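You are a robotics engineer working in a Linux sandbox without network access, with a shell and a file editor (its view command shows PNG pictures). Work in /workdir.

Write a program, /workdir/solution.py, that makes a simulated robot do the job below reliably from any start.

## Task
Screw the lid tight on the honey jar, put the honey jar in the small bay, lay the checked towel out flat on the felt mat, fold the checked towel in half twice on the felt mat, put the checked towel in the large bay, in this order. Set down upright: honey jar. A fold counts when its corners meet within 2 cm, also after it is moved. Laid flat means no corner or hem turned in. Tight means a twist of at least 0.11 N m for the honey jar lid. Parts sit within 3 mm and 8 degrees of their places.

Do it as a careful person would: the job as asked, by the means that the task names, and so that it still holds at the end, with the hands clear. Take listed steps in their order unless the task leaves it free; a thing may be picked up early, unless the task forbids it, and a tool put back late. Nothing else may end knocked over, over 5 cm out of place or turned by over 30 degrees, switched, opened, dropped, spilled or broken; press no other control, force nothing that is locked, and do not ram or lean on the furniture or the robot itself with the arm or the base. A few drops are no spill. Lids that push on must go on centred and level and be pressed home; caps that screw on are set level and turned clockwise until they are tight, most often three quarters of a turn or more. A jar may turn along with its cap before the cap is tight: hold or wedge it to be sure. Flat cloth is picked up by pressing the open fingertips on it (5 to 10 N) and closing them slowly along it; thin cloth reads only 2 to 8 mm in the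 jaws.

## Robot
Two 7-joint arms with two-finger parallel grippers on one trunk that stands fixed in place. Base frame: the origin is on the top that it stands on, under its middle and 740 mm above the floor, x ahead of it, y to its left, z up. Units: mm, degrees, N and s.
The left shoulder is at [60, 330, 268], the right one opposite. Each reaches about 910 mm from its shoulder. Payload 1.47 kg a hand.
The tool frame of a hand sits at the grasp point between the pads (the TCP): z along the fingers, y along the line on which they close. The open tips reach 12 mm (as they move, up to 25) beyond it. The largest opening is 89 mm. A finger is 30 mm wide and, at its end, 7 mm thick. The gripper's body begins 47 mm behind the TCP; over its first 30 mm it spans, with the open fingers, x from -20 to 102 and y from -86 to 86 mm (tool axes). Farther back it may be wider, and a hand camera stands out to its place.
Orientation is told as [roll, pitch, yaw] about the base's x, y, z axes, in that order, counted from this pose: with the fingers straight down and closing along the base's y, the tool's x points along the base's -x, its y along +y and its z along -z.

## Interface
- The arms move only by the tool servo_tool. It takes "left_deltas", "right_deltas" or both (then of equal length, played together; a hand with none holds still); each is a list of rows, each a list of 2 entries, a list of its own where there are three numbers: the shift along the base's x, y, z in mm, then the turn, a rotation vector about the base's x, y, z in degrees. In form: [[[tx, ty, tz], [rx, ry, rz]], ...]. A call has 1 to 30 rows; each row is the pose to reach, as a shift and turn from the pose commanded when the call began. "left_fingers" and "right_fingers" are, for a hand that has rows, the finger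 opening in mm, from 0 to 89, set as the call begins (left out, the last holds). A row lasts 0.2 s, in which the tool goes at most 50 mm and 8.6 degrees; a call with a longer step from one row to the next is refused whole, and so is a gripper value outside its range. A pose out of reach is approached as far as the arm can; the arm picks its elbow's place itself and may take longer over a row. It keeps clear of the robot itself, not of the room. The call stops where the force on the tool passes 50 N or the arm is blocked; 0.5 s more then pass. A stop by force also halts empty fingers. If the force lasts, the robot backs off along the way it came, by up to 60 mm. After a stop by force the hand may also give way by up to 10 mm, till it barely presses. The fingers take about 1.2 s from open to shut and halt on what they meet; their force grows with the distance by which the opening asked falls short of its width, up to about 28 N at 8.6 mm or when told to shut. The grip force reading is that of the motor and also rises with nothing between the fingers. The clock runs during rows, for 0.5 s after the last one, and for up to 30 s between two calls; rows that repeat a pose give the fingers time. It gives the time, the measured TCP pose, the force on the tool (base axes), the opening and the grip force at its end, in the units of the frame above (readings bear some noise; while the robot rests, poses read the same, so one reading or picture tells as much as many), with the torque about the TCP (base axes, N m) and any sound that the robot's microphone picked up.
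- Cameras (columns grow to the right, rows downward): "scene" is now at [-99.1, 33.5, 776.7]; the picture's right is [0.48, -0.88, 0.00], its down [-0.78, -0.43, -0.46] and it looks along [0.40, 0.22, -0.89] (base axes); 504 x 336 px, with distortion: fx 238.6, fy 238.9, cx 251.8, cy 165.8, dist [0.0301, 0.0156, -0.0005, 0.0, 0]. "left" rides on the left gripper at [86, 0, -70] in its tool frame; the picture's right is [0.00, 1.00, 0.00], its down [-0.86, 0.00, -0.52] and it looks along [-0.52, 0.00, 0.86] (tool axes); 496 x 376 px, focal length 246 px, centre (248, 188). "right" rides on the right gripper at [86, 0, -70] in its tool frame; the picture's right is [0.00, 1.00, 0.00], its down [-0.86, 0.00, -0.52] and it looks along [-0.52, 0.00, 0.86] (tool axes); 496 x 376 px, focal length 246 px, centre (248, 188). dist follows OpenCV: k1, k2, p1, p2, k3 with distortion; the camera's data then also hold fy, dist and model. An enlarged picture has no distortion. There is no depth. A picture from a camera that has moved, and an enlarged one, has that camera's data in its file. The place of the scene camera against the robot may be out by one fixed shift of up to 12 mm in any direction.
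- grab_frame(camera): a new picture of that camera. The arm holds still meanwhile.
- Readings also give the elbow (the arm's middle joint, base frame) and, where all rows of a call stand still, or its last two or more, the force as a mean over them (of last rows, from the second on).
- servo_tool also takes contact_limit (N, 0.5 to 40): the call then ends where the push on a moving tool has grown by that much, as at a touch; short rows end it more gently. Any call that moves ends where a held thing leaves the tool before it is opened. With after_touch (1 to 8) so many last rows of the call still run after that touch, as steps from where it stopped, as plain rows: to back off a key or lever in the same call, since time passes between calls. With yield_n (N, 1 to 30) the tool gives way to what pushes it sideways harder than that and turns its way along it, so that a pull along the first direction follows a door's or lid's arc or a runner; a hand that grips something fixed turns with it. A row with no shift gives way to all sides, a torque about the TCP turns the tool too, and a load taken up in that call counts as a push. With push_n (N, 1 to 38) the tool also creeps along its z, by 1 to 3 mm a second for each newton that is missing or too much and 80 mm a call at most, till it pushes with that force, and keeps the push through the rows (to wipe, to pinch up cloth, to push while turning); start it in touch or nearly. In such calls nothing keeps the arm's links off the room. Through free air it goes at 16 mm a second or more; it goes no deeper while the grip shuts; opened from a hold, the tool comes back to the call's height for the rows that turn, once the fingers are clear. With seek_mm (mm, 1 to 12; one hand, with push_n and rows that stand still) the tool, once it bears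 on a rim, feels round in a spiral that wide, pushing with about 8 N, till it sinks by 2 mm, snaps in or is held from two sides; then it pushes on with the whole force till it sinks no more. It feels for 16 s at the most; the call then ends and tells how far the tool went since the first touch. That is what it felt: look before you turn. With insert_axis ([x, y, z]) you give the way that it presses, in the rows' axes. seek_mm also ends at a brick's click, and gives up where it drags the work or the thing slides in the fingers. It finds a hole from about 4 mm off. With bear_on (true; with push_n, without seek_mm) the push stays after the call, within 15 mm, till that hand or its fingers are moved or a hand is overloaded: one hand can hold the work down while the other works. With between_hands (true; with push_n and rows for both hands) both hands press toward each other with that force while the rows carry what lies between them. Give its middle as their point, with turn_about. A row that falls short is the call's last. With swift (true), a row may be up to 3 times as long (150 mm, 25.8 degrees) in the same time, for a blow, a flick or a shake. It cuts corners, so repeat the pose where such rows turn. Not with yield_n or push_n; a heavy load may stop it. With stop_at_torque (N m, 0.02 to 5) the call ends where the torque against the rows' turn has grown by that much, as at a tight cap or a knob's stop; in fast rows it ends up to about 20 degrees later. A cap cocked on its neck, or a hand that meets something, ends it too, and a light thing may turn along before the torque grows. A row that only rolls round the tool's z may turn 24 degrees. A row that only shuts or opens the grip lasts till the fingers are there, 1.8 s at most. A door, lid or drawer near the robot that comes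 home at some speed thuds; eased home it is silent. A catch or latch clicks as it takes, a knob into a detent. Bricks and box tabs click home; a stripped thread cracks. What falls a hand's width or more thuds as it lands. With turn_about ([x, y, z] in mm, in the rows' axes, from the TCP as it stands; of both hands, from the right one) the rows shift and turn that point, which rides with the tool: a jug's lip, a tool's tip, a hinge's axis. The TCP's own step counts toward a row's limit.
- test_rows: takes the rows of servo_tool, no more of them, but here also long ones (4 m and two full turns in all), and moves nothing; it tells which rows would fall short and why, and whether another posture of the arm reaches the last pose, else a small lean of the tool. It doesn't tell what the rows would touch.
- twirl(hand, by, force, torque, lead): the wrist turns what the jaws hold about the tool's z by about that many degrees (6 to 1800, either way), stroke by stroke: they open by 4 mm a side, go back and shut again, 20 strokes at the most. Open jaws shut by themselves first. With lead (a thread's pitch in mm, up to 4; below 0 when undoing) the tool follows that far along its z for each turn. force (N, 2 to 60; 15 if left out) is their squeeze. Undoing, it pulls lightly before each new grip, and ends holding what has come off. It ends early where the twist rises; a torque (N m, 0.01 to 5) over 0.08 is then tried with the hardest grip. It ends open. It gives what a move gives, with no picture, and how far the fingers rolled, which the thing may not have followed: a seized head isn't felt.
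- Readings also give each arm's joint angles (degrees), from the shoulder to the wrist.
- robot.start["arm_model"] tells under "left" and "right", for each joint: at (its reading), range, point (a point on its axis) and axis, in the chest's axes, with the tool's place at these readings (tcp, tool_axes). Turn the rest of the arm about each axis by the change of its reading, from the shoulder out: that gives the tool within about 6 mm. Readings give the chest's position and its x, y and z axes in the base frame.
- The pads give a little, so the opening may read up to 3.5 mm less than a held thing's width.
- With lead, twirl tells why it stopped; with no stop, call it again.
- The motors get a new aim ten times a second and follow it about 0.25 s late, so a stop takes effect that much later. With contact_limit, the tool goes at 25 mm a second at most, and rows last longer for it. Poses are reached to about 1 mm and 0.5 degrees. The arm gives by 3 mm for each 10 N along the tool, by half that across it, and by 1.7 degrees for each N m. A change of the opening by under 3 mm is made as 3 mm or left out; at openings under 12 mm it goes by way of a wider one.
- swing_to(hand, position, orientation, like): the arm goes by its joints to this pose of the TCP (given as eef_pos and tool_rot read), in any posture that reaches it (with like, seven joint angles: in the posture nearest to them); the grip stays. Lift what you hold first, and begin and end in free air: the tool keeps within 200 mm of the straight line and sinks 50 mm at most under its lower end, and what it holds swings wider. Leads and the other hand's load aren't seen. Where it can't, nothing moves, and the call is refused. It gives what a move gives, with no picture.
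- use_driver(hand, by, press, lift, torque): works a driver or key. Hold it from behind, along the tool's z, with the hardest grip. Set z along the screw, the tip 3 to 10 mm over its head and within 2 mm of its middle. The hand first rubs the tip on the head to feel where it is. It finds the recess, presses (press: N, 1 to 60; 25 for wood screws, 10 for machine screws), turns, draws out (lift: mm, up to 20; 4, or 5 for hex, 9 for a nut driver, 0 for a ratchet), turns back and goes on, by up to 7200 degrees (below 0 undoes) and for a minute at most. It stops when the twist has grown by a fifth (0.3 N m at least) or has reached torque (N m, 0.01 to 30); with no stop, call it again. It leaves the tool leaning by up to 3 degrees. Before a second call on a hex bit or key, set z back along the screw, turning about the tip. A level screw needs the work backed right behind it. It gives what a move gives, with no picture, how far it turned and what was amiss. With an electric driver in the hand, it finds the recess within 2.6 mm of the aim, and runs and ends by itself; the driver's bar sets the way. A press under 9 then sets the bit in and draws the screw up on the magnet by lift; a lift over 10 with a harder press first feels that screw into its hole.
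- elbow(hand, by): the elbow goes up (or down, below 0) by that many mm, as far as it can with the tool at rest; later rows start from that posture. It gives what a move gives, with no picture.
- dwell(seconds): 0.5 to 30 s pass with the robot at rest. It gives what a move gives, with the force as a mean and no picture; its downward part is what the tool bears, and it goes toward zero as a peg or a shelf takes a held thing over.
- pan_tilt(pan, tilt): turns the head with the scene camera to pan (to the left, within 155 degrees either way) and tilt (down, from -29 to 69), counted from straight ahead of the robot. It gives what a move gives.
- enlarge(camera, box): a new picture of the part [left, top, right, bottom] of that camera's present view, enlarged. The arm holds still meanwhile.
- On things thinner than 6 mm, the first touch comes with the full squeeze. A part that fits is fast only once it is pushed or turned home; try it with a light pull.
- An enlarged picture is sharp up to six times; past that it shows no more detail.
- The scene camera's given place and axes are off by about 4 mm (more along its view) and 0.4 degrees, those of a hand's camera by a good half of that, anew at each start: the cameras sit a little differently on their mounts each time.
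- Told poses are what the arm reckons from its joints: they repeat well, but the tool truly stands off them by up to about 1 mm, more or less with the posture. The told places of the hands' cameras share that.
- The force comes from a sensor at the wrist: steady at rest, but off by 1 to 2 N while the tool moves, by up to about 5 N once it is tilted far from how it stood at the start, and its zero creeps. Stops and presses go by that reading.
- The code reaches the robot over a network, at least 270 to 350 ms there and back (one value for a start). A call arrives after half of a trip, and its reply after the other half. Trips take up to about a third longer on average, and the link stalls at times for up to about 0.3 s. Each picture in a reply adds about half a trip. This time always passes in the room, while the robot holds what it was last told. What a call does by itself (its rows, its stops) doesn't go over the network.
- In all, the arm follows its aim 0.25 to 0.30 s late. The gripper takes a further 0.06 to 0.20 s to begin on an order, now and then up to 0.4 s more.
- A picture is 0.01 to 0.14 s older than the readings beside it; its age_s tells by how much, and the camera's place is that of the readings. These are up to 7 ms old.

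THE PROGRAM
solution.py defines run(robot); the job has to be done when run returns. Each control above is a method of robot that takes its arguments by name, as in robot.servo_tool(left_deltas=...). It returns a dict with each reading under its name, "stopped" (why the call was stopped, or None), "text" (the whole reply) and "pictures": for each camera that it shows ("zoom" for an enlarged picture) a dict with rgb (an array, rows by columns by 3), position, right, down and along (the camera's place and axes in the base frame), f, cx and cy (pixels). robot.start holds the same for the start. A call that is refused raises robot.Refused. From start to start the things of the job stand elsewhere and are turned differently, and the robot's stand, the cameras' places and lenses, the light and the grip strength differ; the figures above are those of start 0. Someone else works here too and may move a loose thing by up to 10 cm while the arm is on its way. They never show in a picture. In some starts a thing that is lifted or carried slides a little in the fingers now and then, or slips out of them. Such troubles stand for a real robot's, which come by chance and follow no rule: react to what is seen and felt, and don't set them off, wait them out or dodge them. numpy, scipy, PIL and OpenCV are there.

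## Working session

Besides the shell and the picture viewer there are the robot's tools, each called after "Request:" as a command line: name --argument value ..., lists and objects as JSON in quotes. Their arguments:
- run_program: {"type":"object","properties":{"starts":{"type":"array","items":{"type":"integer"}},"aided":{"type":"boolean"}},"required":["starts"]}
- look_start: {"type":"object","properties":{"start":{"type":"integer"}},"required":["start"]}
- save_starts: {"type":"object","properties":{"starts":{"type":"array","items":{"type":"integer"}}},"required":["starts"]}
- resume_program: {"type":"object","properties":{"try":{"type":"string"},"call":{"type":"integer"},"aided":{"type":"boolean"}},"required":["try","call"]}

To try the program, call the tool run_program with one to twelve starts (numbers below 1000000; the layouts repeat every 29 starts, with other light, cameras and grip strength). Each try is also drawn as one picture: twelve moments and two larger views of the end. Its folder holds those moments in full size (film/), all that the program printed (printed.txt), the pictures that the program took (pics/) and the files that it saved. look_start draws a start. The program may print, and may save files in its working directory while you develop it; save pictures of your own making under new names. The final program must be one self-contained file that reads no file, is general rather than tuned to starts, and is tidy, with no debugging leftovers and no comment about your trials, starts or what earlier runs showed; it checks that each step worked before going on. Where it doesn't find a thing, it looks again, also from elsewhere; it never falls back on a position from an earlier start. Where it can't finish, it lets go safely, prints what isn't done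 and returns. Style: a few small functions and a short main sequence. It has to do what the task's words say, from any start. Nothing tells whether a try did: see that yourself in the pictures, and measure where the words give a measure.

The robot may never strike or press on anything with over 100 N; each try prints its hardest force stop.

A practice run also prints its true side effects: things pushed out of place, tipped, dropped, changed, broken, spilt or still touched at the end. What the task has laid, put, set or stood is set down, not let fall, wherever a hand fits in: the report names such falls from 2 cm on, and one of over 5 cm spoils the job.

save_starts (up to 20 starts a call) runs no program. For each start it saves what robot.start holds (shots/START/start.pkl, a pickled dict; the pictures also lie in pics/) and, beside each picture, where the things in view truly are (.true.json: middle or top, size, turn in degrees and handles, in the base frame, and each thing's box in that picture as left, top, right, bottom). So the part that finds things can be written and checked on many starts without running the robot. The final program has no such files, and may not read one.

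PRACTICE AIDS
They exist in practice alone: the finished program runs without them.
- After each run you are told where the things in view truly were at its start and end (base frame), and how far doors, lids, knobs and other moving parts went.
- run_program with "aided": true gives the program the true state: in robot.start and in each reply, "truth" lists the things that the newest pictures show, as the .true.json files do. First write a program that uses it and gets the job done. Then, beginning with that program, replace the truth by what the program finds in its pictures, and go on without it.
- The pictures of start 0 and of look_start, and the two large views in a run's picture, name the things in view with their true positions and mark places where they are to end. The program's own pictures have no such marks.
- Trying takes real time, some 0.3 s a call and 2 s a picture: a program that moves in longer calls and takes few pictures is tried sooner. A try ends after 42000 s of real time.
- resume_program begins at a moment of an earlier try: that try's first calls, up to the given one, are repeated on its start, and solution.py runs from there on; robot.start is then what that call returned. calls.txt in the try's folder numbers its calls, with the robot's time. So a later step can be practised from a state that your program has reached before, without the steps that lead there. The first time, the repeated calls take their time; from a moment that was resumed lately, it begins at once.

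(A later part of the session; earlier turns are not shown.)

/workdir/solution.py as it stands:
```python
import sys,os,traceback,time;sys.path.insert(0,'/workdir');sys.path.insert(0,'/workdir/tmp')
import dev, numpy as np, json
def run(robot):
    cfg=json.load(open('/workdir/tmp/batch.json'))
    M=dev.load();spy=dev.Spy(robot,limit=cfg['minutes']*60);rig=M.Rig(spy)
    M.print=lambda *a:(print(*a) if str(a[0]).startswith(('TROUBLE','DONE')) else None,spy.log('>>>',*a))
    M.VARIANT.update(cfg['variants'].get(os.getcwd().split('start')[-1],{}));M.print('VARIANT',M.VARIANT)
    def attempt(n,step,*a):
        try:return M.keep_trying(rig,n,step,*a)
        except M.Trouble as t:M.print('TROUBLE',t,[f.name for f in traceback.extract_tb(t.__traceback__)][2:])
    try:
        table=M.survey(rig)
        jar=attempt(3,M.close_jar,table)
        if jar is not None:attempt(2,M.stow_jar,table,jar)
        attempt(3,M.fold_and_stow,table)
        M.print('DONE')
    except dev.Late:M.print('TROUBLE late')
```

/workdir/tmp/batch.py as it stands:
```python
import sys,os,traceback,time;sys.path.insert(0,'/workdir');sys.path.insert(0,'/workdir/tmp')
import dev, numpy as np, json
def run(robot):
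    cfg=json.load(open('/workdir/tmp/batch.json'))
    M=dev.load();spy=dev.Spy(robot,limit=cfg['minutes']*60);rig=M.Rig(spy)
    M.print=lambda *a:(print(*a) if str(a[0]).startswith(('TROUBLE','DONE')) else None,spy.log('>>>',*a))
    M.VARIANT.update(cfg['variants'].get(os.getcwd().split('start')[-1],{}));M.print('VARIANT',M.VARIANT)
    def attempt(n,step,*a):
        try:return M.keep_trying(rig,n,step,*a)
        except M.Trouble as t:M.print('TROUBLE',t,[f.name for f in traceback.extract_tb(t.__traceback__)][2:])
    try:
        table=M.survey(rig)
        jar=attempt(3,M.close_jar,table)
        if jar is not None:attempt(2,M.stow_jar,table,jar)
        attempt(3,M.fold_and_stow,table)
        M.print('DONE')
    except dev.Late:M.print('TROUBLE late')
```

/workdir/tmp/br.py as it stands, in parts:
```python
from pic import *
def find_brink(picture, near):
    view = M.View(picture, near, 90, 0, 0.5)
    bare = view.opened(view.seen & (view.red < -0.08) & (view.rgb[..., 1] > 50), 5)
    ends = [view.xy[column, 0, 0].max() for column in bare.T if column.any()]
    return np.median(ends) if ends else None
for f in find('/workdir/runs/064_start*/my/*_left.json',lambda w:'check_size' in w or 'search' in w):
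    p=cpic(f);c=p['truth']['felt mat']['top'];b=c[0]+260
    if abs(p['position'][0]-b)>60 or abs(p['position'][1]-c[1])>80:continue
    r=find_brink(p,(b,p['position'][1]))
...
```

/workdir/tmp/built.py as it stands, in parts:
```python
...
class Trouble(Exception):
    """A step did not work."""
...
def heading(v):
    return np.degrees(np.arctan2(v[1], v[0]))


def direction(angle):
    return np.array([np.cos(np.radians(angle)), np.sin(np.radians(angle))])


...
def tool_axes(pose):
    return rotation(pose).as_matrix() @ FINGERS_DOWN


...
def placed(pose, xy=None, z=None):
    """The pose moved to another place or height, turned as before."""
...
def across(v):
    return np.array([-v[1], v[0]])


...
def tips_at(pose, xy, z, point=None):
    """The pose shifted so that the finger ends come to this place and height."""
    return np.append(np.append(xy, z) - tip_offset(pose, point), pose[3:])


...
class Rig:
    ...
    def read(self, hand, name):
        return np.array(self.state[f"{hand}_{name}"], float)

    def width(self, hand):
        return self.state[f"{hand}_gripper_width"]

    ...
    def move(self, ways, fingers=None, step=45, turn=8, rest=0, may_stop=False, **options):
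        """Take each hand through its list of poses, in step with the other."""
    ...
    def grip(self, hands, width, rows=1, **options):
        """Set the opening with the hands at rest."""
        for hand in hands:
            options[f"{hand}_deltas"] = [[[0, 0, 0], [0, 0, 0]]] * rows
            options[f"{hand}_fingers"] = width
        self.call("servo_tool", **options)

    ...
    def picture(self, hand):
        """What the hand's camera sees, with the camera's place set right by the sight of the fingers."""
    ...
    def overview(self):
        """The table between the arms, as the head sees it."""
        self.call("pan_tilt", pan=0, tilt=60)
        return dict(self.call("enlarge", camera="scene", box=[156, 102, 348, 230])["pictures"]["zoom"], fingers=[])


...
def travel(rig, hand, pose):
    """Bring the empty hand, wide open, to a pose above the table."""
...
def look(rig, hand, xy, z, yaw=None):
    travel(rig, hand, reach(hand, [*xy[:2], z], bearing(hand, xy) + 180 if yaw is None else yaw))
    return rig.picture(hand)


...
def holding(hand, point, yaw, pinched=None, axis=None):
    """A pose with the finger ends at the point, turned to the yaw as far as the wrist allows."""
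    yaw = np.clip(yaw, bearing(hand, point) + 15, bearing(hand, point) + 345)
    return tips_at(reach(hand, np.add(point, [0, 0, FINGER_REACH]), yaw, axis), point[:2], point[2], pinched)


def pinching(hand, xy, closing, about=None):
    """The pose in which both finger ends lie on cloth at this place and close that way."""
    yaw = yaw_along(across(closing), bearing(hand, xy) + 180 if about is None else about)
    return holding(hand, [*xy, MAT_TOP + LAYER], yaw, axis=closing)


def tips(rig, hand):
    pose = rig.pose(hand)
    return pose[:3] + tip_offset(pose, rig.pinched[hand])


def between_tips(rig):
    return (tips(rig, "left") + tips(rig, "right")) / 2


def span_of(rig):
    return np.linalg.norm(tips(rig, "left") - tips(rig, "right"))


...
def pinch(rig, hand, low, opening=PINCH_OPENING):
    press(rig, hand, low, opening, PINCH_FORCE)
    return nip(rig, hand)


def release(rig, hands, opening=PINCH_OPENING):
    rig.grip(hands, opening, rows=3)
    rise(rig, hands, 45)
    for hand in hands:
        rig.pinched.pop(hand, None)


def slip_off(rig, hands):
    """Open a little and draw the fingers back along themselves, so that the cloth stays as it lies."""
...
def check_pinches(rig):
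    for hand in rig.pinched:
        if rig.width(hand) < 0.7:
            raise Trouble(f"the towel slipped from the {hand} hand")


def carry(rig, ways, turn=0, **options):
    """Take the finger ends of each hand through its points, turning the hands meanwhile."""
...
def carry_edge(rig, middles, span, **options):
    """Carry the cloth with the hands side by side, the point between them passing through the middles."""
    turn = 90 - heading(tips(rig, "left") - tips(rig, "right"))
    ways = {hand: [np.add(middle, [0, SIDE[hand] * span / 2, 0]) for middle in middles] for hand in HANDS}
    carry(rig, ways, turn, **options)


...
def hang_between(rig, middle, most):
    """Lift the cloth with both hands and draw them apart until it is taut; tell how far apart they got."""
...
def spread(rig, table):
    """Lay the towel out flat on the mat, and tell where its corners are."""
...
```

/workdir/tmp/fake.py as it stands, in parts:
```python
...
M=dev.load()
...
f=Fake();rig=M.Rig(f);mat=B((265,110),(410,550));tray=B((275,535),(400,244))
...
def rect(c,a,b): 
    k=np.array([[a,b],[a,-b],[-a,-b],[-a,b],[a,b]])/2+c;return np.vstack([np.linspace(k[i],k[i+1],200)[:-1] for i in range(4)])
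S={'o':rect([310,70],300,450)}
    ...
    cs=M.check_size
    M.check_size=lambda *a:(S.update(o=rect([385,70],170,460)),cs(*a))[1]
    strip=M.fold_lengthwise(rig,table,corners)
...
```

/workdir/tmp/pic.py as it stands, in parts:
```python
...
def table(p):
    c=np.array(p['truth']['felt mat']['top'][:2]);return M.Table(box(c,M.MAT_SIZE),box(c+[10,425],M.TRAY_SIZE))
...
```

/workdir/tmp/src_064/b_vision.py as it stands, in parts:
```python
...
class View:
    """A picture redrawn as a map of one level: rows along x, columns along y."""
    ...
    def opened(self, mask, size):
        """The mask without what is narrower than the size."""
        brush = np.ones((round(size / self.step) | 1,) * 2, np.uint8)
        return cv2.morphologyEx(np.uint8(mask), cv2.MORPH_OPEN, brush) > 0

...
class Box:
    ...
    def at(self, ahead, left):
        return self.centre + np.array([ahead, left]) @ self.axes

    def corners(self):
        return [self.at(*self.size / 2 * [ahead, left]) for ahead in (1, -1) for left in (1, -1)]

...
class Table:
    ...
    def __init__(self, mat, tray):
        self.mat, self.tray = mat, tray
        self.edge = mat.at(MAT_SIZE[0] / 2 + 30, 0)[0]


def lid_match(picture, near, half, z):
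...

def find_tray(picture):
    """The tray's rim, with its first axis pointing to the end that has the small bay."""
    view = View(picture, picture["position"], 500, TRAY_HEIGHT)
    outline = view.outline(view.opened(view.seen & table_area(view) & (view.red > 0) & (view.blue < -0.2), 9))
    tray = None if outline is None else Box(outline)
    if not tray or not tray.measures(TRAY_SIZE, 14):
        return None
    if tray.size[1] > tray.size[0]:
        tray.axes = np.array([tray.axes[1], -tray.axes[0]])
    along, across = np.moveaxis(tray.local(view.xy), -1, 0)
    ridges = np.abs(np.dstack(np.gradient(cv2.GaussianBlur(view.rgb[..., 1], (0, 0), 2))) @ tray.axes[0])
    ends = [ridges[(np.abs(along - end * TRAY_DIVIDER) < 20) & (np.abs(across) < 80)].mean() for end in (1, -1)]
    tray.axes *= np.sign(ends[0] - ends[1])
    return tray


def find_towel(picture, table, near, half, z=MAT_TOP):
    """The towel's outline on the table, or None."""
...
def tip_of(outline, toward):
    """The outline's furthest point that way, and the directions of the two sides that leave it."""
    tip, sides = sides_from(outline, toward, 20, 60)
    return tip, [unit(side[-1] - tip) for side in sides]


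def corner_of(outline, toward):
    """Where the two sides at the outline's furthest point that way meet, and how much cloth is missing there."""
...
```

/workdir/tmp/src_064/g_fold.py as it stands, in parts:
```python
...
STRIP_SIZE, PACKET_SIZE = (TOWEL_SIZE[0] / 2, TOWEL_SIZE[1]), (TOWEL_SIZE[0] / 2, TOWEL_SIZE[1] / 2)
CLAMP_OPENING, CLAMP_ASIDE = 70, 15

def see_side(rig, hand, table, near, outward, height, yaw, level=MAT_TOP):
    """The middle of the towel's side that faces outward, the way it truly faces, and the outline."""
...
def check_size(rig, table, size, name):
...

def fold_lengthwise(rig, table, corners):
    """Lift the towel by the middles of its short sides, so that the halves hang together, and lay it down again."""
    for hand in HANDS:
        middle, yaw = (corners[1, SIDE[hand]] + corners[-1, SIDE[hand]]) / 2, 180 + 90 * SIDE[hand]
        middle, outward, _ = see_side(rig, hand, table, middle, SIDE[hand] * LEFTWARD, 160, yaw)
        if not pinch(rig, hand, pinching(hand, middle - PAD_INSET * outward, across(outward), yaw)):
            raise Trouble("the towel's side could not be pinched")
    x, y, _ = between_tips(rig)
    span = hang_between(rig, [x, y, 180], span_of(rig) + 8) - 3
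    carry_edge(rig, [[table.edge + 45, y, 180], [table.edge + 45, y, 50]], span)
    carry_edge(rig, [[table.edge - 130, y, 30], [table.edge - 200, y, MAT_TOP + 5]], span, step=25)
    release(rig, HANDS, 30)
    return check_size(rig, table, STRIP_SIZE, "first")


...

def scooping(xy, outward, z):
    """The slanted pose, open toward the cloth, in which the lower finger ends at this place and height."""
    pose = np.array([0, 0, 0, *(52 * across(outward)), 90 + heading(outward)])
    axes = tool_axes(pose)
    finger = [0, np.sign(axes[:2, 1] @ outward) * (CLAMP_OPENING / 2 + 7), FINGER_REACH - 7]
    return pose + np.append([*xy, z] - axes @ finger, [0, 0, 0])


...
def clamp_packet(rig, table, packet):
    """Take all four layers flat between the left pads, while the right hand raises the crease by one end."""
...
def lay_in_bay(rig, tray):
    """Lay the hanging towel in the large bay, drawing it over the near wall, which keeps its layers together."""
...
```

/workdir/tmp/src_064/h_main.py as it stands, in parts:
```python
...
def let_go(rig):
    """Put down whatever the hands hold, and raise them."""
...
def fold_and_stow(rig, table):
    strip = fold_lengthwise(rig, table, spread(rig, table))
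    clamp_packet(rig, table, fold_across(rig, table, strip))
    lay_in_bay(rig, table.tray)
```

```bash
cd /workdir; cat tmp/ed.py; python3 - <<'E'
import re
s=open('src/g_fold.py').read()
a=s.index('def fold_lengthwise');b=s.index('def scooping')
new='''def draw_strip(rig, table, middle, span, skew=0):
    """Draw the hanging halves in over the table's edge, until the middle of their crease lies at this place."""
    half, (x, y) = np.append(span / 2 * direction(90 + skew), 0), middle
    ways = lambda *middles: {hand: [point + SIDE[hand] * half for point in middles] for hand in HANDS}
    out = table.brink + 20 - half[0]
    carry(rig, ways([out, y, 180], [out, y, 50]), 90 + skew - heading(tips(rig, "left") - tips(rig, "right")))
    carry(rig, ways([x + 70, y, 30], [x, y, MAT_TOP + 5]), step=25)


def fold_lengthwise(rig, table, corners):
    """Lift the towel by the middles of its short sides, so that the halves hang together, and lay it down again."""
    near = [table.brink, corners[1, -1][1] + 40]
    table.brink = find_brink(look(rig, "left", np.subtract(near, [100, 0]), CLEAR_HEIGHT, 180), near)
    print("brink", table.brink)
    for hand in HANDS:
        middle, yaw = (corners[1, SIDE[hand]] + corners[-1, SIDE[hand]]) / 2, 180 + 90 * SIDE[hand]
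        middle, outward, _ = see_side(rig, hand, table, middle, SIDE[hand] * LEFTWARD, 160, yaw)
        if not pinch(rig, hand, pinching(hand, middle - PAD_INSET * outward, across(outward), yaw)):
            raise Trouble("the towel's side could not be pinched")
    x, y, _ = between_tips(rig)
    span = hang_between(rig, [x, y, 180], span_of(rig) + 8) - 3
    draw_strip(rig, table, [table.edge - 200, y], span)
    rig.overview()


def jut_corners(rig, table):
    """Lay the strip down askew, so that its right corners jut out over the table's edge; tell where they are."""
    span, (x, y, _), skew = span_of(rig), between_tips(rig), VARIANT.get("skew", SKEW)
    hem = STRIP_DEPTH * direction(skew) - 11 * direction(90 + skew)
    corner = np.array([table.brink + VARIANT.get("jut", JUT), -90])
    carry_edge(rig, [[x + 60, y, 180]], span)
    draw_strip(rig, table, corner - hem + span / 2 * direction(90 + skew), span, skew)
    release(rig, ["left"], 30)
    return tips(rig, "right")[:2] + hem


def edgewise(point, tilt, turn):
    """The pose of the left hand that points to the right, camera outward, with the inner corner of its fingers here."""
    pose = np.array([0, 0, 0, *(tilt * direction(180 - turn)), 180 - turn])
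    return pose + np.append(point - tool_axes(pose) @ [-FINGER_HALF_WIDTH, 0, FINGER_REACH], [0, 0, 0])


def clamp_corners(rig, table, corner):
    """Take the jutting corners flat between the left pads."""
    turn, past = VARIANT.get("psi", 15), VARIANT.get("past", 3)
    beside = lambda out, z: edgewise([table.brink + out, corner[1] - past, z], 75, turn)
    rig.go("left", edgewise([table.brink - 60, corner[1] + 130, 110], 50, 0), fingers=60)
    rig.picture("left")
    rig.go("left", beside(45, 90), beside(40, LAYER))
    rig.picture("left")
    rig.go("left", beside(4, LAYER), contact_limit=3, may_stop=True)
    rig.picture("left")
    rig.grip(["left"], 0)
    rig.pinched["left"] = (np.append(corner, LAYER) - rig.pose("left")[:3]) @ tool_axes(rig.pose("left"))
    rig.picture("left")
    print("corners", corner, rig.width("left"), rig.pinched["left"])


def carry_end(rig, side, points, **options):
    """Carry the strip's end: the corners through the points, the crease at `side` from them."""
    left, right = rig.pose("left"), rig.pose("right")
    rig.move({"left": [tips_at(left, point[:2], point[2], rig.pinched["left"]) for point in points],
              "right": [holding("right", np.add(point, side), right[5], rig.pinched["right"]) for point in points]}, **options)
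    check_pinches(rig)


def fold_across(rig, table):
    """Hang the strip up by its right end, lay its lower half down, and bring the held end back over that."""
    corner = jut_corners(rig, table)
    clamp_corners(rig, table, corner)
    side = tips(rig, "right") - tips(rig, "left")
    carry_end(rig, side, [tips(rig, "left") + [0, 30, 70]], step=25)
    rig.picture("left")
    skew = VARIANT.get("skew", SKEW)
    side = np.append(Rotation.from_euler("z", -skew, degrees=True).apply(side)[:2], VARIANT.get("dz", 0))
    x, y = table.edge - 80, max(200, table.mat.centre[1] - 45) - PACKET_SIZE[1]
    top = np.array([x, y - 30, 470])
    left = edgewise(top, 55, VARIANT.get("psi", 15) - skew)
    rig.move({"left": [tips_at(left, top[:2], top[2], rig.pinched["left"])],
              "right": [holding("right", top + side, rig.pose("right")[5] - skew, rig.pinched["right"])]}, step=30, rest=6)
    check_pinches(rig)
    rig.overview()
    apex = VARIANT.get("apex", 250)
    carry_end(rig, side, [[x, y + left, z] for left, z in ((-15, 430), (40, 385), (apex + 15, 435 - apex))], step=25)
    rig.picture("left")
    carry_end(rig, side, [[x, y + 120, VARIANT.get("arc", 160)]], step=25)
    toward = AHEAD - LEFTWARD
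    outline = find_towel(dict(rig.picture("left"), fingers=[]), table, [x - 30, y + 30], 150, MAT_TOP + 2)
    if outline is None:
        raise Trouble("the strip's lower end was not seen")
    corner, missing = corner_of(outline, toward)
    print("lower", corner, missing)
    x, y = (corner if missing < 15 else tip_of(outline, toward)[0]) - 3 * toward
    carry_end(rig, side, [[x, y + 45, 0.55 * VARIANT.get("arc", 160)], [x, y, 20]], step=18)
    rig.picture("left")
    rig.go("right", placed(rig.pose("right"), z=rig.pose("right")[2] - tips(rig, "right")[2] + 11))
    rig.grip(["left"], 16, rows=3)
    rig.go("left", rig.pose("left") + [50, 0, 0, 0, 0, 0], rig.pose("left") + [60, 20, 80, 0, 0, 0], step=15, may_stop=True)
    del rig.pinched["left"]
    slip_off(rig, ["right"])
    rig.go("right", rig.pose("right") + [-30, -150, 50, 0, 0, 0])
    packet = check_size(rig, table, PACKET_SIZE, "second")
    look(rig, "left", packet.at(packet.size[0] / 2 + 10, -packet.size[1] / 2 + 40), 130, 180)
    return packet


def pinch_from_near(rig, low, opening=PINCH_OPENING):
    """Pinch with the right hand, which comes in from the robot's side, past the left one."""
    if np.linalg.norm(low[:3] - rig.pose("right")[:3]) > 100:
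        travel(rig, "right", low + [-60, -120, 120, 0, 0, 0])
        rig.go("right", low + [-25, 0, 75, 0, 0, 0], fingers=opening)
    return pinch(rig, "right", low, opening)


'''
s=s[:a]+new+s[b:]
s=s.replace("CLAMP_OPENING, CLAMP_ASIDE = 70, 15","STRIP_DEPTH, SKEW, JUT = 147, 7, 20\nCLAMP_OPENING, CLAMP_ASIDE = 70, 15")
open('src/g_fold.py','w').write(s)
s=open('src/b_vision.py').read()
s=s.replace('''        self.edge = mat.at(MAT_SIZE[0] / 2 + 30, 0)[0]
''','''        self.edge = mat.at(MAT_SIZE[0] / 2 + 30, 0)[0]
        self.brink = self.edge + 25
''')
s=s.replace('''def find_tray(picture):''','''def find_brink(picture, near):
    """How far ahead the table ends."""
    view = View(picture, near, 60, 0, 0.5)
    bare = view.opened(view.seen & (view.red < -0.08) & (view.rgb[..., 1] > 50), 5)
    return np.median([view.xy[column, 0, 0].max() + 1 for column in bare.T if column.any()] or near[0])


def find_tray(picture):''')
open('src/b_vision.py','w').write(s)
s=open('src/h_main.py').read()
s=s.replace('''    strip = fold_lengthwise(rig, table, spread(rig, table))
    clamp_packet(rig, table, fold_across(rig, table, strip))''','''    fold_lengthwise(rig, table, spread(rig, table))
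    clamp_packet(rig, table, fold_across(rig, table))''')
open('src/h_main.py','w').write(s)
s=open('tmp/fake.py').read()
a=s.index("    M.check_size=lambda *a:(S.update(o=rect([385,70]")
s=s[:a]+'''    M.find_brink=lambda p,near:near[0]
    M.fold_lengthwise(rig,table,corners)
    M.check_size=lambda *a:(S.update(o=rect([340,100],170,235)),cs(*a))[1]
    S['o']=rect([340,100],170,235)
    if 'v' in sys.argv:
        old=f.servo_tool
        def st(**k):
            r=old(**k);print(round(f.t),*(f"{h[0]}{rig.pose(h).round()}" for h in M.HANDS if h+'_deltas' in k and not rig.state.update(r)));return r
        f.servo_tool=st
    M.clamp_packet(rig,table,M.fold_across(rig,table));M.lay_in_bay(rig,table.tray);print(f.t,f.n);M.check_size=cs;M.let_go(rig)
'''
open('tmp/fake.py','w').write(s)
E
python3 tmp/fake.py v
```

```text
import re
def sub(p,a,b):
    p='/workdir/src/'+p;s=open(p).read();assert a in s,(p,a);open(p,'w').write(s.replace(a,b,1))
def func(p,name,new):
    p='/workdir/src/'+p;s=open(p).read();m=re.search(r'def %s\(.*?(?=\n\n\n|\Z)'%name,s,flags=re.S);assert m,name
    open(p,'w').write(s[:m.start()]+new.strip('\n')+('\n' if m.end()==len(s) else '')+s[m.end():])
121.59999999999992 66
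span 470.0
span 442.0
trails [np.float64(356.5), np.float64(356.5), np.float64(356.5)]
near {'left': array([285., 297.]), 'right': array([ 285., -155.])} [np.float64(0.0), np.float64(0.0)]
flat 1.043 [8. 8. 8. 8.] [0. 0. 0. 0.]
239.59999999999994
brink 525.0
side [array([143.5, 300. ]), array([476.5, 300. ])]
side [array([ 476.5, -160. ]), array([ 143.5, -160. ])]
span 444.0
275 l[360. 290. 204.   0.   0. 270.] r[ 360. -150.  204.    0.    0.   90.]
278 l[545. 341.  74.   0.   0. 277.] r[599. -97.  74.   0.   0.  97.]
280 l[344. 341.  32.   0.   0. 277.] r[398. -97.  33.   0.   0.  97.]
282 l[344. 341.  32.   0.   0. 277.]
283 l[344. 341.  78.   0.   0. 277.]
287 l[480.  59. 126. -50.  -0. 180.]
289 l[586. -74.   8. -72.  19. 165.]
290 l[550. -74.   8. -72.  19. 165.]
291 l[550. -74.   8. -72.  19. 165.]
corners [545. -90.] 4 [-0.3 -1.8 17.7]
293 l[550. -44.  78. -72.  19. 165.] r[398. -67. 102.   0.   0.  97.]
298 l[422. -43. 484. -54.   8. 172.] r[273. -45. 494.   0.   0.  90.]
303 l[422. 252. 199. -54.   8. 172.] r[273. 250. 210.   0.   0.  90.]
305 l[422. 107. 174. -54.   8. 172.] r[273. 105. 184.   0.   0.  90.]
lower [425.  -17.5] 0.0
308 l[424.  -1.  34. -54.   8. 172.] r[275.  -4.  44.   0.   0.  90.]
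309 r[275.  -4.  36.   0.   0.  90.]
310 l[424.  -1.  34. -54.   8. 172.]
313 l[484.  19. 114. -54.   8. 172.]
315 r[275.  -4.  36.   0.   0.  90.]
316 r[275.  -4. 110.   0.   0.  90.]
318 r[ 245. -154.  160.    0.    0.   90.]
323 r[ 340. -580.  250.    0.    0.  138.]
324 l[488.  49. 135. -54.   8. 172.]
328 l[405.  70. 410.   0.   0. 180.]
second [340. 100.] [170. 235.] 1.0000001298620513
side [array([255. , 217.5]), array([425. , 217.5])]
338 l[355. 275. 134. -52.   0. 180.]
343 r[244. 210. 108.   0. -22. 360.]
344 r[269. 210. 108.   0. -22. 360.]
345 r[269. 210.  33.   0. -22. 360.]
347 r[269. 210.  33.   0. -22. 360.]
348 r[269. 210.  33.   0. -22. 360.]
349 r[269. 210.  47.   0. -22. 360.]
351 r[269. 200.  93.   0. -22. 360.]
352 l[355. 235.  57. -52.   0. 180.]
354 l[355. 173.  50. -52.   0. 180.]
356 r[269. 210.  52.   0. -22. 360.]
357 r[269. 210.  52.   0. -22. 360.]
359 r[241. 210. 121.   0. -22. 360.]
361 r[211.  60. 171.   0. -22. 360.]
365 r[ 340. -580.  250.    0.    0.  138.]
366 l[355. 173.  50. -52.   0. 180.]
clamp 4
371 l[355.  74. 314.   0.  -0. 180.]
380 l[315. 520.  44.   0.   0.  90.]
382 l[315. 520.  44.   0.   0.  90.]
383 l[315. 520. 120.   0.   0.  90.]
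384 l[315. 520. 140.   0.   0.  90.]
389 l[310. 535. 240.   0.   0. 180.]
laid
389.0000000000004 197
390 l[310. 535. 240.   0.   0. 180.]
391 r[ 340. -580.  250.    0.    0.  138.]
```

```bash
cd /workdir; python3 - <<'E'
import json,itertools
S=[30,32,36,37,39,42,43,45,46,47,49,51]
V={}
for i,s in enumerate(S):
    V[s]=dict(jut=[20,17,23][i%3],apex=[226,260][i%2],arc=[135,175][i//2%2],dz=[-6,2,10][i//4],turn=[90,-90][(i//3)%2])
json.dump(dict(minutes=56,variants=V),open('tmp/batch.json','w'))
s=open('tmp/batch.py').read()
s=s.replace('''        jar=attempt(3,M.close_jar,table)
        if jar is not None:attempt(2,M.stow_jar,table,jar)
        attempt(3,M.fold_and_stow,table)''','''        if cfg.get('jar'):
            jar=attempt(3,M.close_jar,table)
            if jar is not None:attempt(2,M.stow_jar,table,jar)
        attempt(cfg.get('tries',1),M.fold_and_stow,table)''')
open('tmp/batch.py','w').write(s);open('solution.py','w').write(s)
print(V)
E
```

```text
{30: {'jut': 20, 'apex': 226, 'arc': 135, 'dz': -6, 'turn': 90}, 32: {'jut': 17, 'apex': 260, 'arc': 135, 'dz': -6, 'turn': 90}, 36: {'jut': 23, 'apex': 226, 'arc': 175, 'dz': -6, 'turn': 90}, 37: {'jut': 20, 'apex': 260, 'arc': 175, 'dz': -6, 'turn': -90}, 39: {'jut': 17, 'apex': 226, 'arc': 135, 'dz': 2, 'turn': -90}, 42: {'jut': 23, 'apex': 260, 'arc': 135, 'dz': 2, 'turn': -90}, 43: {'jut': 20, 'apex': 226, 'arc': 175, 'dz': 2, 'turn': 90}, 45: {'jut': 17, 'apex': 260, 'arc': 175, 'dz': 2, 'turn': 90}, 46: {'jut': 23, 'apex': 226, 'arc': 135, 'dz': 10, 'turn': 90}, 47: {'jut': 20, 'apex': 260, 'arc': 135, 'dz': 10, 'turn': -90}, 49: {'jut': 17, 'apex': 226, 'arc': 175, 'dz': 10, 'turn': -90}, 51: {'jut': 23, 'apex': 260, 'arc': 175, 'dz': 10, 'turn': -90}}
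```

Request:
run_program --starts '[30,32,36,37,39,42,43,45,46,47,49,51]' --aided true

```text
start 30: the program ran to its end; ended at 342 s after 171 calls; force stops 0; side effects: none; picture: runs/065_start30/film.png
truly, at the start (base frame, mm): honey jar middle [455.0, -221.0, 31.0], turned 24.0 degrees; honey jar lid middle [311.0, -265.0, 6.0], turned -162.0 degrees; small bay top [427.0, 535.0, 6.0], turned 90.0 degrees; checked towel middle [233.0, 183.0, 25.0], its own corners [[122.0, 91.0, 6.0], [175.0, 202.0, 4.0], [320.0, 235.0, 4.0], [378.0, 124.0, 4.0]], 28% lying open; felt mat top [265.0, 110.0, 3.0], turned 90.0 degrees; large bay top [230.0, 535.0, 6.0], turned 90.0 degrees
truly, at the end (base frame, mm): honey jar middle [455.0, -221.0, 31.0], turned 24.0 degrees; honey jar lid middle [311.0, -265.0, 6.0], turned -162.0 degrees; small bay top [427.0, 535.0, 6.0], turned 90.0 degrees; checked towel middle [283.0, 538.0, 14.0], its own corners [[184.0, 618.0, 8.0], [243.0, 553.0, 7.0], [163.0, 612.0, 7.0], [200.0, 629.0, 7.0]], 25% lying open; felt mat top [265.0, 110.0, 3.0], turned 90.0 degrees; large bay top [230.0, 535.0, 6.0], turned 90.0 degrees; gift tray middle [275.0, 535.0, 20.0], turned -90.0 degrees
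TROUBLE late

start 32: the program ran to its end; ended at 361 s after 181 calls; force stops 0; side effects: gift towel is still touched; picture: runs/065_start32/film.png
truly, at the start (base frame, mm): honey jar middle [442.0, -174.0, 31.0], turned -157.0 degrees; honey jar lid middle [188.0, -174.0, 6.0], turned -61.0 degrees; small bay top [477.0, 585.0, 6.0], turned 90.0 degrees; checked towel middle [339.0, 221.0, 26.0], its own corners [[237.0, 115.0, 5.0], [281.0, 251.0, 4.0], [437.0, 284.0, 4.0], [399.0, 149.0, 22.0]], 25% lying open; felt mat top [315.0, 160.0, 3.0], turned 90.0 degrees; gift tray middle [325.0, 585.0, 20.0], turned -90.0 degrees
truly, at the end (base frame, mm): honey jar middle [442.0, -174.0, 31.0], turned -157.0 degrees; honey jar lid middle [188.0, -174.0, 6.0], turned -61.0 degrees; small bay top [477.0, 585.0, 6.0], turned 90.0 degrees; checked towel middle [405.0, 111.0, 17.0], its own corners [[477.0, 5.0, 5.0], [476.0, -4.0, 4.0], [476.0, -3.0, 8.0], [486.0, 16.0, 4.0]], 25% lying open; felt mat top [315.0, 160.0, 3.0], turned 90.0 degrees; gift tray middle [325.0, 585.0, 20.0], turned -90.0 degrees
TROUBLE late

start 36: the program ran to its end; ended at 280 s after 138 calls; force stops 0; side effects: none; picture: runs/065_start36/film.png
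truly, at the start (base frame, mm): honey jar middle [369.0, -211.0, 31.0], turned -61.0 degrees; honey jar lid middle [178.0, -250.0, 6.0], turned 34.0 degrees; small bay top [427.0, 535.0, 6.0], turned 90.0 degrees; checked towel middle [274.0, 190.0, 26.0], its own corners [[141.0, 126.0, 8.0], [233.0, 227.0, 4.0], [380.0, 228.0, 4.0], [352.0, 51.0, 4.0]], 26% lying open; felt mat top [265.0, 110.0, 3.0], turned 90.0 degrees; gift tray middle [275.0, 535.0, 20.0], turned -90.0 degrees
truly, at the end (base frame, mm): honey jar middle [369.0, -211.0, 31.0], turned -61.0 degrees; honey jar lid middle [178.0, -250.0, 6.0], turned 34.0 degrees; small bay top [427.0, 535.0, 6.0], turned 90.0 degrees; checked towel middle [378.0, 124.0, 10.0], its own corners [[475.0, 70.0, 4.0], [453.0, 39.0, 10.0], [454.0, 38.0, 6.0], [460.0, 44.0, 6.0]], 22% lying open; felt mat top [265.0, 110.0, 3.0], turned 90.0 degrees; large bay top [230.0, 535.0, 6.0], turned 90.0 degrees
TROUBLE the second fold is not even ['fold_and_stow', 'fold_across', 'check_size']
DONE

start 37: the program ran to its end; ended at 83 s after 36 calls; force stops 1, the hardest at 66 N; side effects: none; picture: runs/065_start37/film.png
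truly, at the start (base frame, mm): honey jar middle [231.0, -226.0, 31.0], turned 116.0 degrees; honey jar lid middle [335.0, -233.0, 6.0], turned 162.0 degrees; small bay top [427.0, 535.0, 6.0], turned 90.0 degrees; checked towel middle [236.0, 138.0, 24.0], its own corners [[106.0, 90.0, 8.0], [193.0, 174.0, 4.0], [348.0, 160.0, 12.0], [348.0, 46.0, 4.0]], 26% lying open; felt mat top [265.0, 110.0, 3.0], turned 90.0 degrees; large bay top [230.0, 535.0, 6.0], turned 90.0 degrees; gift tray middle [275.0, 535.0, 20.0], turned -90.0 degrees
truly, at the end (base frame, mm): honey jar middle [194.0, -227.0, 31.0], turned 129.0 degrees; honey jar lid middle [335.0, -233.0, 6.0], turned 162.0 degrees; small bay top [427.0, 535.0, 6.0], turned 90.0 degrees; checked towel middle [316.0, 61.0, 15.0], its own corners [[364.0, 331.0, 26.0], [353.0, -76.0, 4.0], [324.0, -163.0, 4.0], [440.0, 147.0, 4.0]], 32% lying open; felt mat top [265.0, 110.0, 3.0], turned 90.0 degrees; large bay top [230.0, 535.0, 6.0], turned 90.0 degrees; gift tray middle [275.0, 535.0, 20.0], turned -90.0 degrees
TROUBLE stopped in row 3 (right hand): the force on the tool passed its limit at 66 N (the readings are from after the stop); the commanded pose is now the measured one ['fold_and_stow', 'spread', 'hold_long_edge', 'drop_end', 'carry', 'move']
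DONE

start 39: the program ran to its end; ended at 336 s after 163 calls; force stops 0; side effects: gift towel is still touched; picture: runs/065_start39/film.png
truly, at the start (base frame, mm): honey jar middle [233.0, -311.0, 31.0], turned -116.0 degrees; honey jar lid middle [242.0, -209.0, 6.0], turned -127.0 degrees; small bay top [427.0, 535.0, 6.0], turned 90.0 degrees; checked towel middle [229.0, 156.0, 27.0], its own corners [[117.0, 96.0, 7.0], [178.0, 189.0, 4.0], [331.0, 215.0, 4.0], [274.0, 43.0, 16.0]], 26% lying open; felt mat top [265.0, 110.0, 3.0], turned 90.0 degrees
truly, at the end (base frame, mm): honey jar middle [233.0, -311.0, 31.0], turned -116.0 degrees; honey jar lid middle [236.0, -221.0, 6.0], turned -150.0 degrees; small bay top [427.0, 535.0, 6.0], turned 90.0 degrees; checked towel middle [336.0, 113.0, 7.0], its own corners [[413.0, 16.0, 4.0], [403.0, -7.0, 10.0], [402.0, -8.0, 4.0], [403.0, 2.0, 6.0]], 26% lying open; felt mat top [265.0, 110.0, 3.0], turned 90.0 degrees; large bay top [230.0, 535.0, 6.0], turned 90.0 degrees; gift tray middle [275.0, 535.0, 20.0], turned -90.0 degrees
TROUBLE late

start 42: the program ran to its end; ended at 355 s after 166 calls; force stops 0; side effects: gift towel is still touched; picture: runs/065_start42/film.png
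truly, at the start (base frame, mm): honey jar middle [424.0, -225.0, 31.0], turned 65.0 degrees; honey jar lid middle [230.0, -272.0, 6.0], turned 169.0 degrees; small bay top [427.0, 535.0, 6.0], turned 90.0 degrees; checked towel middle [312.0, 141.0, 23.0], its own corners [[181.0, 83.0, 4.0], [265.0, 184.0, 4.0], [417.0, 190.0, 4.0], [401.0, 28.0, 4.0]], 27% lying open; felt mat top [265.0, 110.0, 3.0], turned 90.0 degrees; gift tray middle [275.0, 535.0, 20.0], turned -90.0 degrees
truly, at the end (base frame, mm): honey jar middle [424.0, -225.0, 31.0], turned 65.0 degrees; honey jar lid middle [230.0, -272.0, 6.0], turned 169.0 degrees; checked towel middle [371.0, 71.0, 5.0], its own corners [[445.0, 301.0, 4.0], [445.0, -157.0, 4.0], [445.0, -157.0, 5.0], [447.0, 296.0, 9.0]], 49% lying open; felt mat top [265.0, 110.0, 3.0], turned 90.0 degrees; large bay top [230.0, 535.0, 6.0], turned 90.0 degrees; gift tray middle [275.0, 535.0, 20.0], turned -90.0 degrees
TROUBLE late

start 43: the program ran to its end; ended at 328 s after 155 calls; force stops 0; side effects: none; picture: runs/065_start43/film.png
truly, at the start (base frame, mm): honey jar middle [337.0, -204.0, 31.0], turned 89.0 degrees; honey jar lid middle [251.0, -172.0, 6.0], turned 55.0 degrees; small bay top [477.0, 585.0, 6.0], turned 90.0 degrees; checked towel middle [309.0, 118.0, 26.0], its own corners [[208.0, 29.0, 9.0], [258.0, 147.0, 4.0], [418.0, 187.0, 4.0], [393.0, 60.0, 4.0]], 23% lying open; felt mat top [315.0, 160.0, 3.0], turned 90.0 degrees; large bay top [280.0, 585.0, 6.0], turned 90.0 degrees; gift tray middle [325.0, 585.0, 20.0], turned -90.0 degrees
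truly, at the end (base frame, mm): honey jar middle [278.0, -191.0, 31.0], turned 91.0 degrees; honey jar lid middle [236.0, -165.0, 6.0], turned 53.0 degrees; small bay top [477.0, 585.0, 6.0], turned 90.0 degrees; checked towel middle [391.0, 106.0, 12.0], its own corners [[428.0, -28.0, 10.0], [506.0, 61.0, 4.0], [464.0, -1.0, 6.0], [432.0, -16.0, 14.0]], 32% lying open; felt mat top [315.0, 160.0, 3.0], turned 90.0 degrees; large bay top [280.0, 585.0, 6.0], turned 90.0 degrees
TROUBLE the second fold is not even ['fold_and_stow', 'fold_across', 'check_size']
DONE

start 45: the program ran to its end; ended at 384 s after 191 calls; force stops 0; side effects: gift towel is still touched; picture: runs/065_start45/film.png
truly, at the start (base frame, mm): honey jar middle [323.0, -274.0, 31.0], turned -44.0 degrees; honey jar lid middle [96.0, -224.0, 6.0], turned -103.0 degrees; small bay top [377.0, 535.0, 6.0], turned 90.0 degrees; checked towel middle [185.0, 184.0, 26.0], its own corners [[104.0, 80.0, 5.0], [138.0, 209.0, 4.0], [267.0, 272.0, 4.0], [229.0, 126.0, 26.0]], 21% lying open; felt mat top [215.0, 110.0, 3.0], turned 90.0 degrees; gift tray middle [225.0, 535.0, 20.0], turned -90.0 degrees
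truly, at the end (base frame, mm): honey jar middle [323.0, -274.0, 31.0], turned -44.0 degrees; honey jar lid middle [96.0, -224.0, 6.0], turned -103.0 degrees; small bay top [377.0, 535.0, 6.0], turned 90.0 degrees; checked towel middle [282.0, 73.0, 4.0], its own corners [[422.0, 298.0, 4.0], [439.0, -155.0, 3.0], [113.0, -150.0, 4.0], [131.0, 305.0, 4.0]], 97% lying open; felt mat top [215.0, 110.0, 3.0], turned 90.0 degrees; gift tray middle [225.0, 535.0, 20.0], turned -90.0 degrees
TROUBLE late

start 46: the program ran to its end; ended at 325 s after 168 calls; force stops 0; side effects: none; picture: runs/065_start46/film.png
truly, at the start (base frame, mm): honey jar middle [342.0, -207.0, 31.0], turned 160.0 degrees; honey jar lid middle [232.0, -289.0, 6.0], turned -128.0 degrees; small bay top [427.0, 535.0, 6.0], turned 90.0 degrees; checked towel middle [267.0, 148.0, 25.0], its own corners [[173.0, 54.0, 4.0], [217.0, 191.0, 4.0], [365.0, 214.0, 4.0], [302.0, 73.0, 32.0]], 22% lying open; felt mat top [265.0, 110.0, 3.0], turned 90.0 degrees; gift tray middle [275.0, 535.0, 20.0], turned -90.0 degrees
truly, at the end (base frame, mm): honey jar middle [342.0, -207.0, 31.0], turned 160.0 degrees; honey jar lid middle [232.0, -289.0, 6.0], turned -128.0 degrees; small bay top [427.0, 535.0, 6.0], turned 90.0 degrees; checked towel middle [357.0, 140.0, 10.0], its own corners [[445.0, 58.0, 6.0], [437.0, 54.0, 6.0], [436.0, 53.0, 7.0], [444.0, 73.0, 4.0]], 22% lying open; felt mat top [265.0, 110.0, 3.0], turned 90.0 degrees; large bay top [230.0, 535.0, 6.0], turned 90.0 degrees
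TROUBLE the second fold is not even ['fold_and_stow', 'fold_across', 'check_size']
DONE

start 47: the program ran to its end; ended at 319 s after 155 calls; force stops 0; side effects: gift towel is still touched; picture: runs/065_start47/film.png
truly, at the start (base frame, mm): honey jar middle [448.0, -187.0, 31.0], turned 121.0 degrees; honey jar lid middle [249.0, -250.0, 6.0], turned 89.0 degrees; small bay top [477.0, 585.0, 6.0], turned 90.0 degrees; checked towel middle [311.0, 220.0, 25.0], its own corners [[179.0, 170.0, 10.0], [264.0, 272.0, 4.0], [408.0, 222.0, 4.0], [378.0, 128.0, 4.0]], 24% lying open; felt mat top [315.0, 160.0, 3.0], turned 90.0 degrees; large bay top [280.0, 585.0, 6.0], turned 90.0 degrees
truly, at the end (base frame, mm): honey jar middle [448.0, -187.0, 31.0], turned 121.0 degrees; honey jar lid middle [249.0, -250.0, 6.0], turned 89.0 degrees; small bay top [477.0, 585.0, 6.0], turned 90.0 degrees; checked towel middle [385.0, 147.0, 14.0], its own corners [[458.0, 55.0, 22.0], [463.0, 55.0, 4.0], [492.0, 88.0, 4.0], [458.0, 58.0, 25.0]], 23% lying open; felt mat top [315.0, 160.0, 3.0], turned 90.0 degrees
TROUBLE late

start 49: the program ran to its end; ended at 269 s after 136 calls; force stops 0; side effects: none; picture: runs/065_start49/film.png
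truly, at the start (base frame, mm): honey jar middle [362.0, -256.0, 31.0], turned -84.0 degrees; honey jar lid middle [268.0, -283.0, 6.0], turned -29.0 degrees; small bay top [477.0, 535.0, 6.0], turned 90.0 degrees; checked towel middle [276.0, 119.0, 26.0], its own corners [[146.0, 82.0, 4.0], [232.0, 179.0, 4.0], [394.0, 146.0, 4.0], [351.0, 1.0, 4.0]], 27% lying open; felt mat top [315.0, 110.0, 3.0], turned 90.0 degrees; large bay top [280.0, 535.0, 6.0], turned 90.0 degrees
truly, at the end (base frame, mm): honey jar middle [362.0, -256.0, 31.0], turned -84.0 degrees; honey jar lid middle [268.0, -283.0, 6.0], turned -29.0 degrees; small bay top [477.0, 535.0, 6.0], turned 90.0 degrees; checked towel middle [387.0, 110.0, 11.0], its own corners [[451.0, 7.0, 4.0], [431.0, 4.0, 4.0], [434.0, -6.0, 4.0], [480.0, 38.0, 4.0]], 28% lying open; felt mat top [315.0, 110.0, 3.0], turned 90.0 degrees; large bay top [280.0, 535.0, 6.0], turned 90.0 degrees
TROUBLE the second fold is not even ['fold_and_stow', 'fold_across', 'check_size']
DONE

start 51: the program ran to its end; ended at 290 s after 136 calls; force stops 0; side effects: none; picture: runs/065_start51/film.png
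truly, at the start (base frame, mm): honey jar middle [299.0, -147.0, 31.0], turned -149.0 degrees; honey jar lid middle [187.0, -107.0, 6.0], turned 35.0 degrees; small bay top [477.0, 685.0, 6.0], turned 90.0 degrees; checked towel middle [308.0, 206.0, 26.0], its own corners [[177.0, 171.0, 6.0], [269.0, 247.0, 4.0], [426.0, 249.0, 6.0], [408.0, 105.0, 4.0]], 25% lying open; large bay top [280.0, 685.0, 6.0], turned 90.0 degrees; gift tray middle [325.0, 685.0, 20.0], turned -90.0 degrees
truly, at the end (base frame, mm): honey jar middle [299.0, -147.0, 31.0], turned -149.0 degrees; honey jar lid middle [187.0, -107.0, 6.0], turned 35.0 degrees; small bay top [477.0, 685.0, 6.0], turned 90.0 degrees; checked towel middle [405.0, 154.0, 9.0], its own corners [[498.0, 90.0, 4.0], [476.0, 64.0, 9.0], [476.0, 64.0, 5.0], [483.0, 71.0, 5.0]], 22% lying open; felt mat top [315.0, 260.0, 3.0], turned 90.0 degrees; large bay top [280.0, 685.0, 6.0], turned 90.0 degrees
TROUBLE the second fold is not even ['fold_and_stow', 'fold_across', 'check_size']
DONE
```

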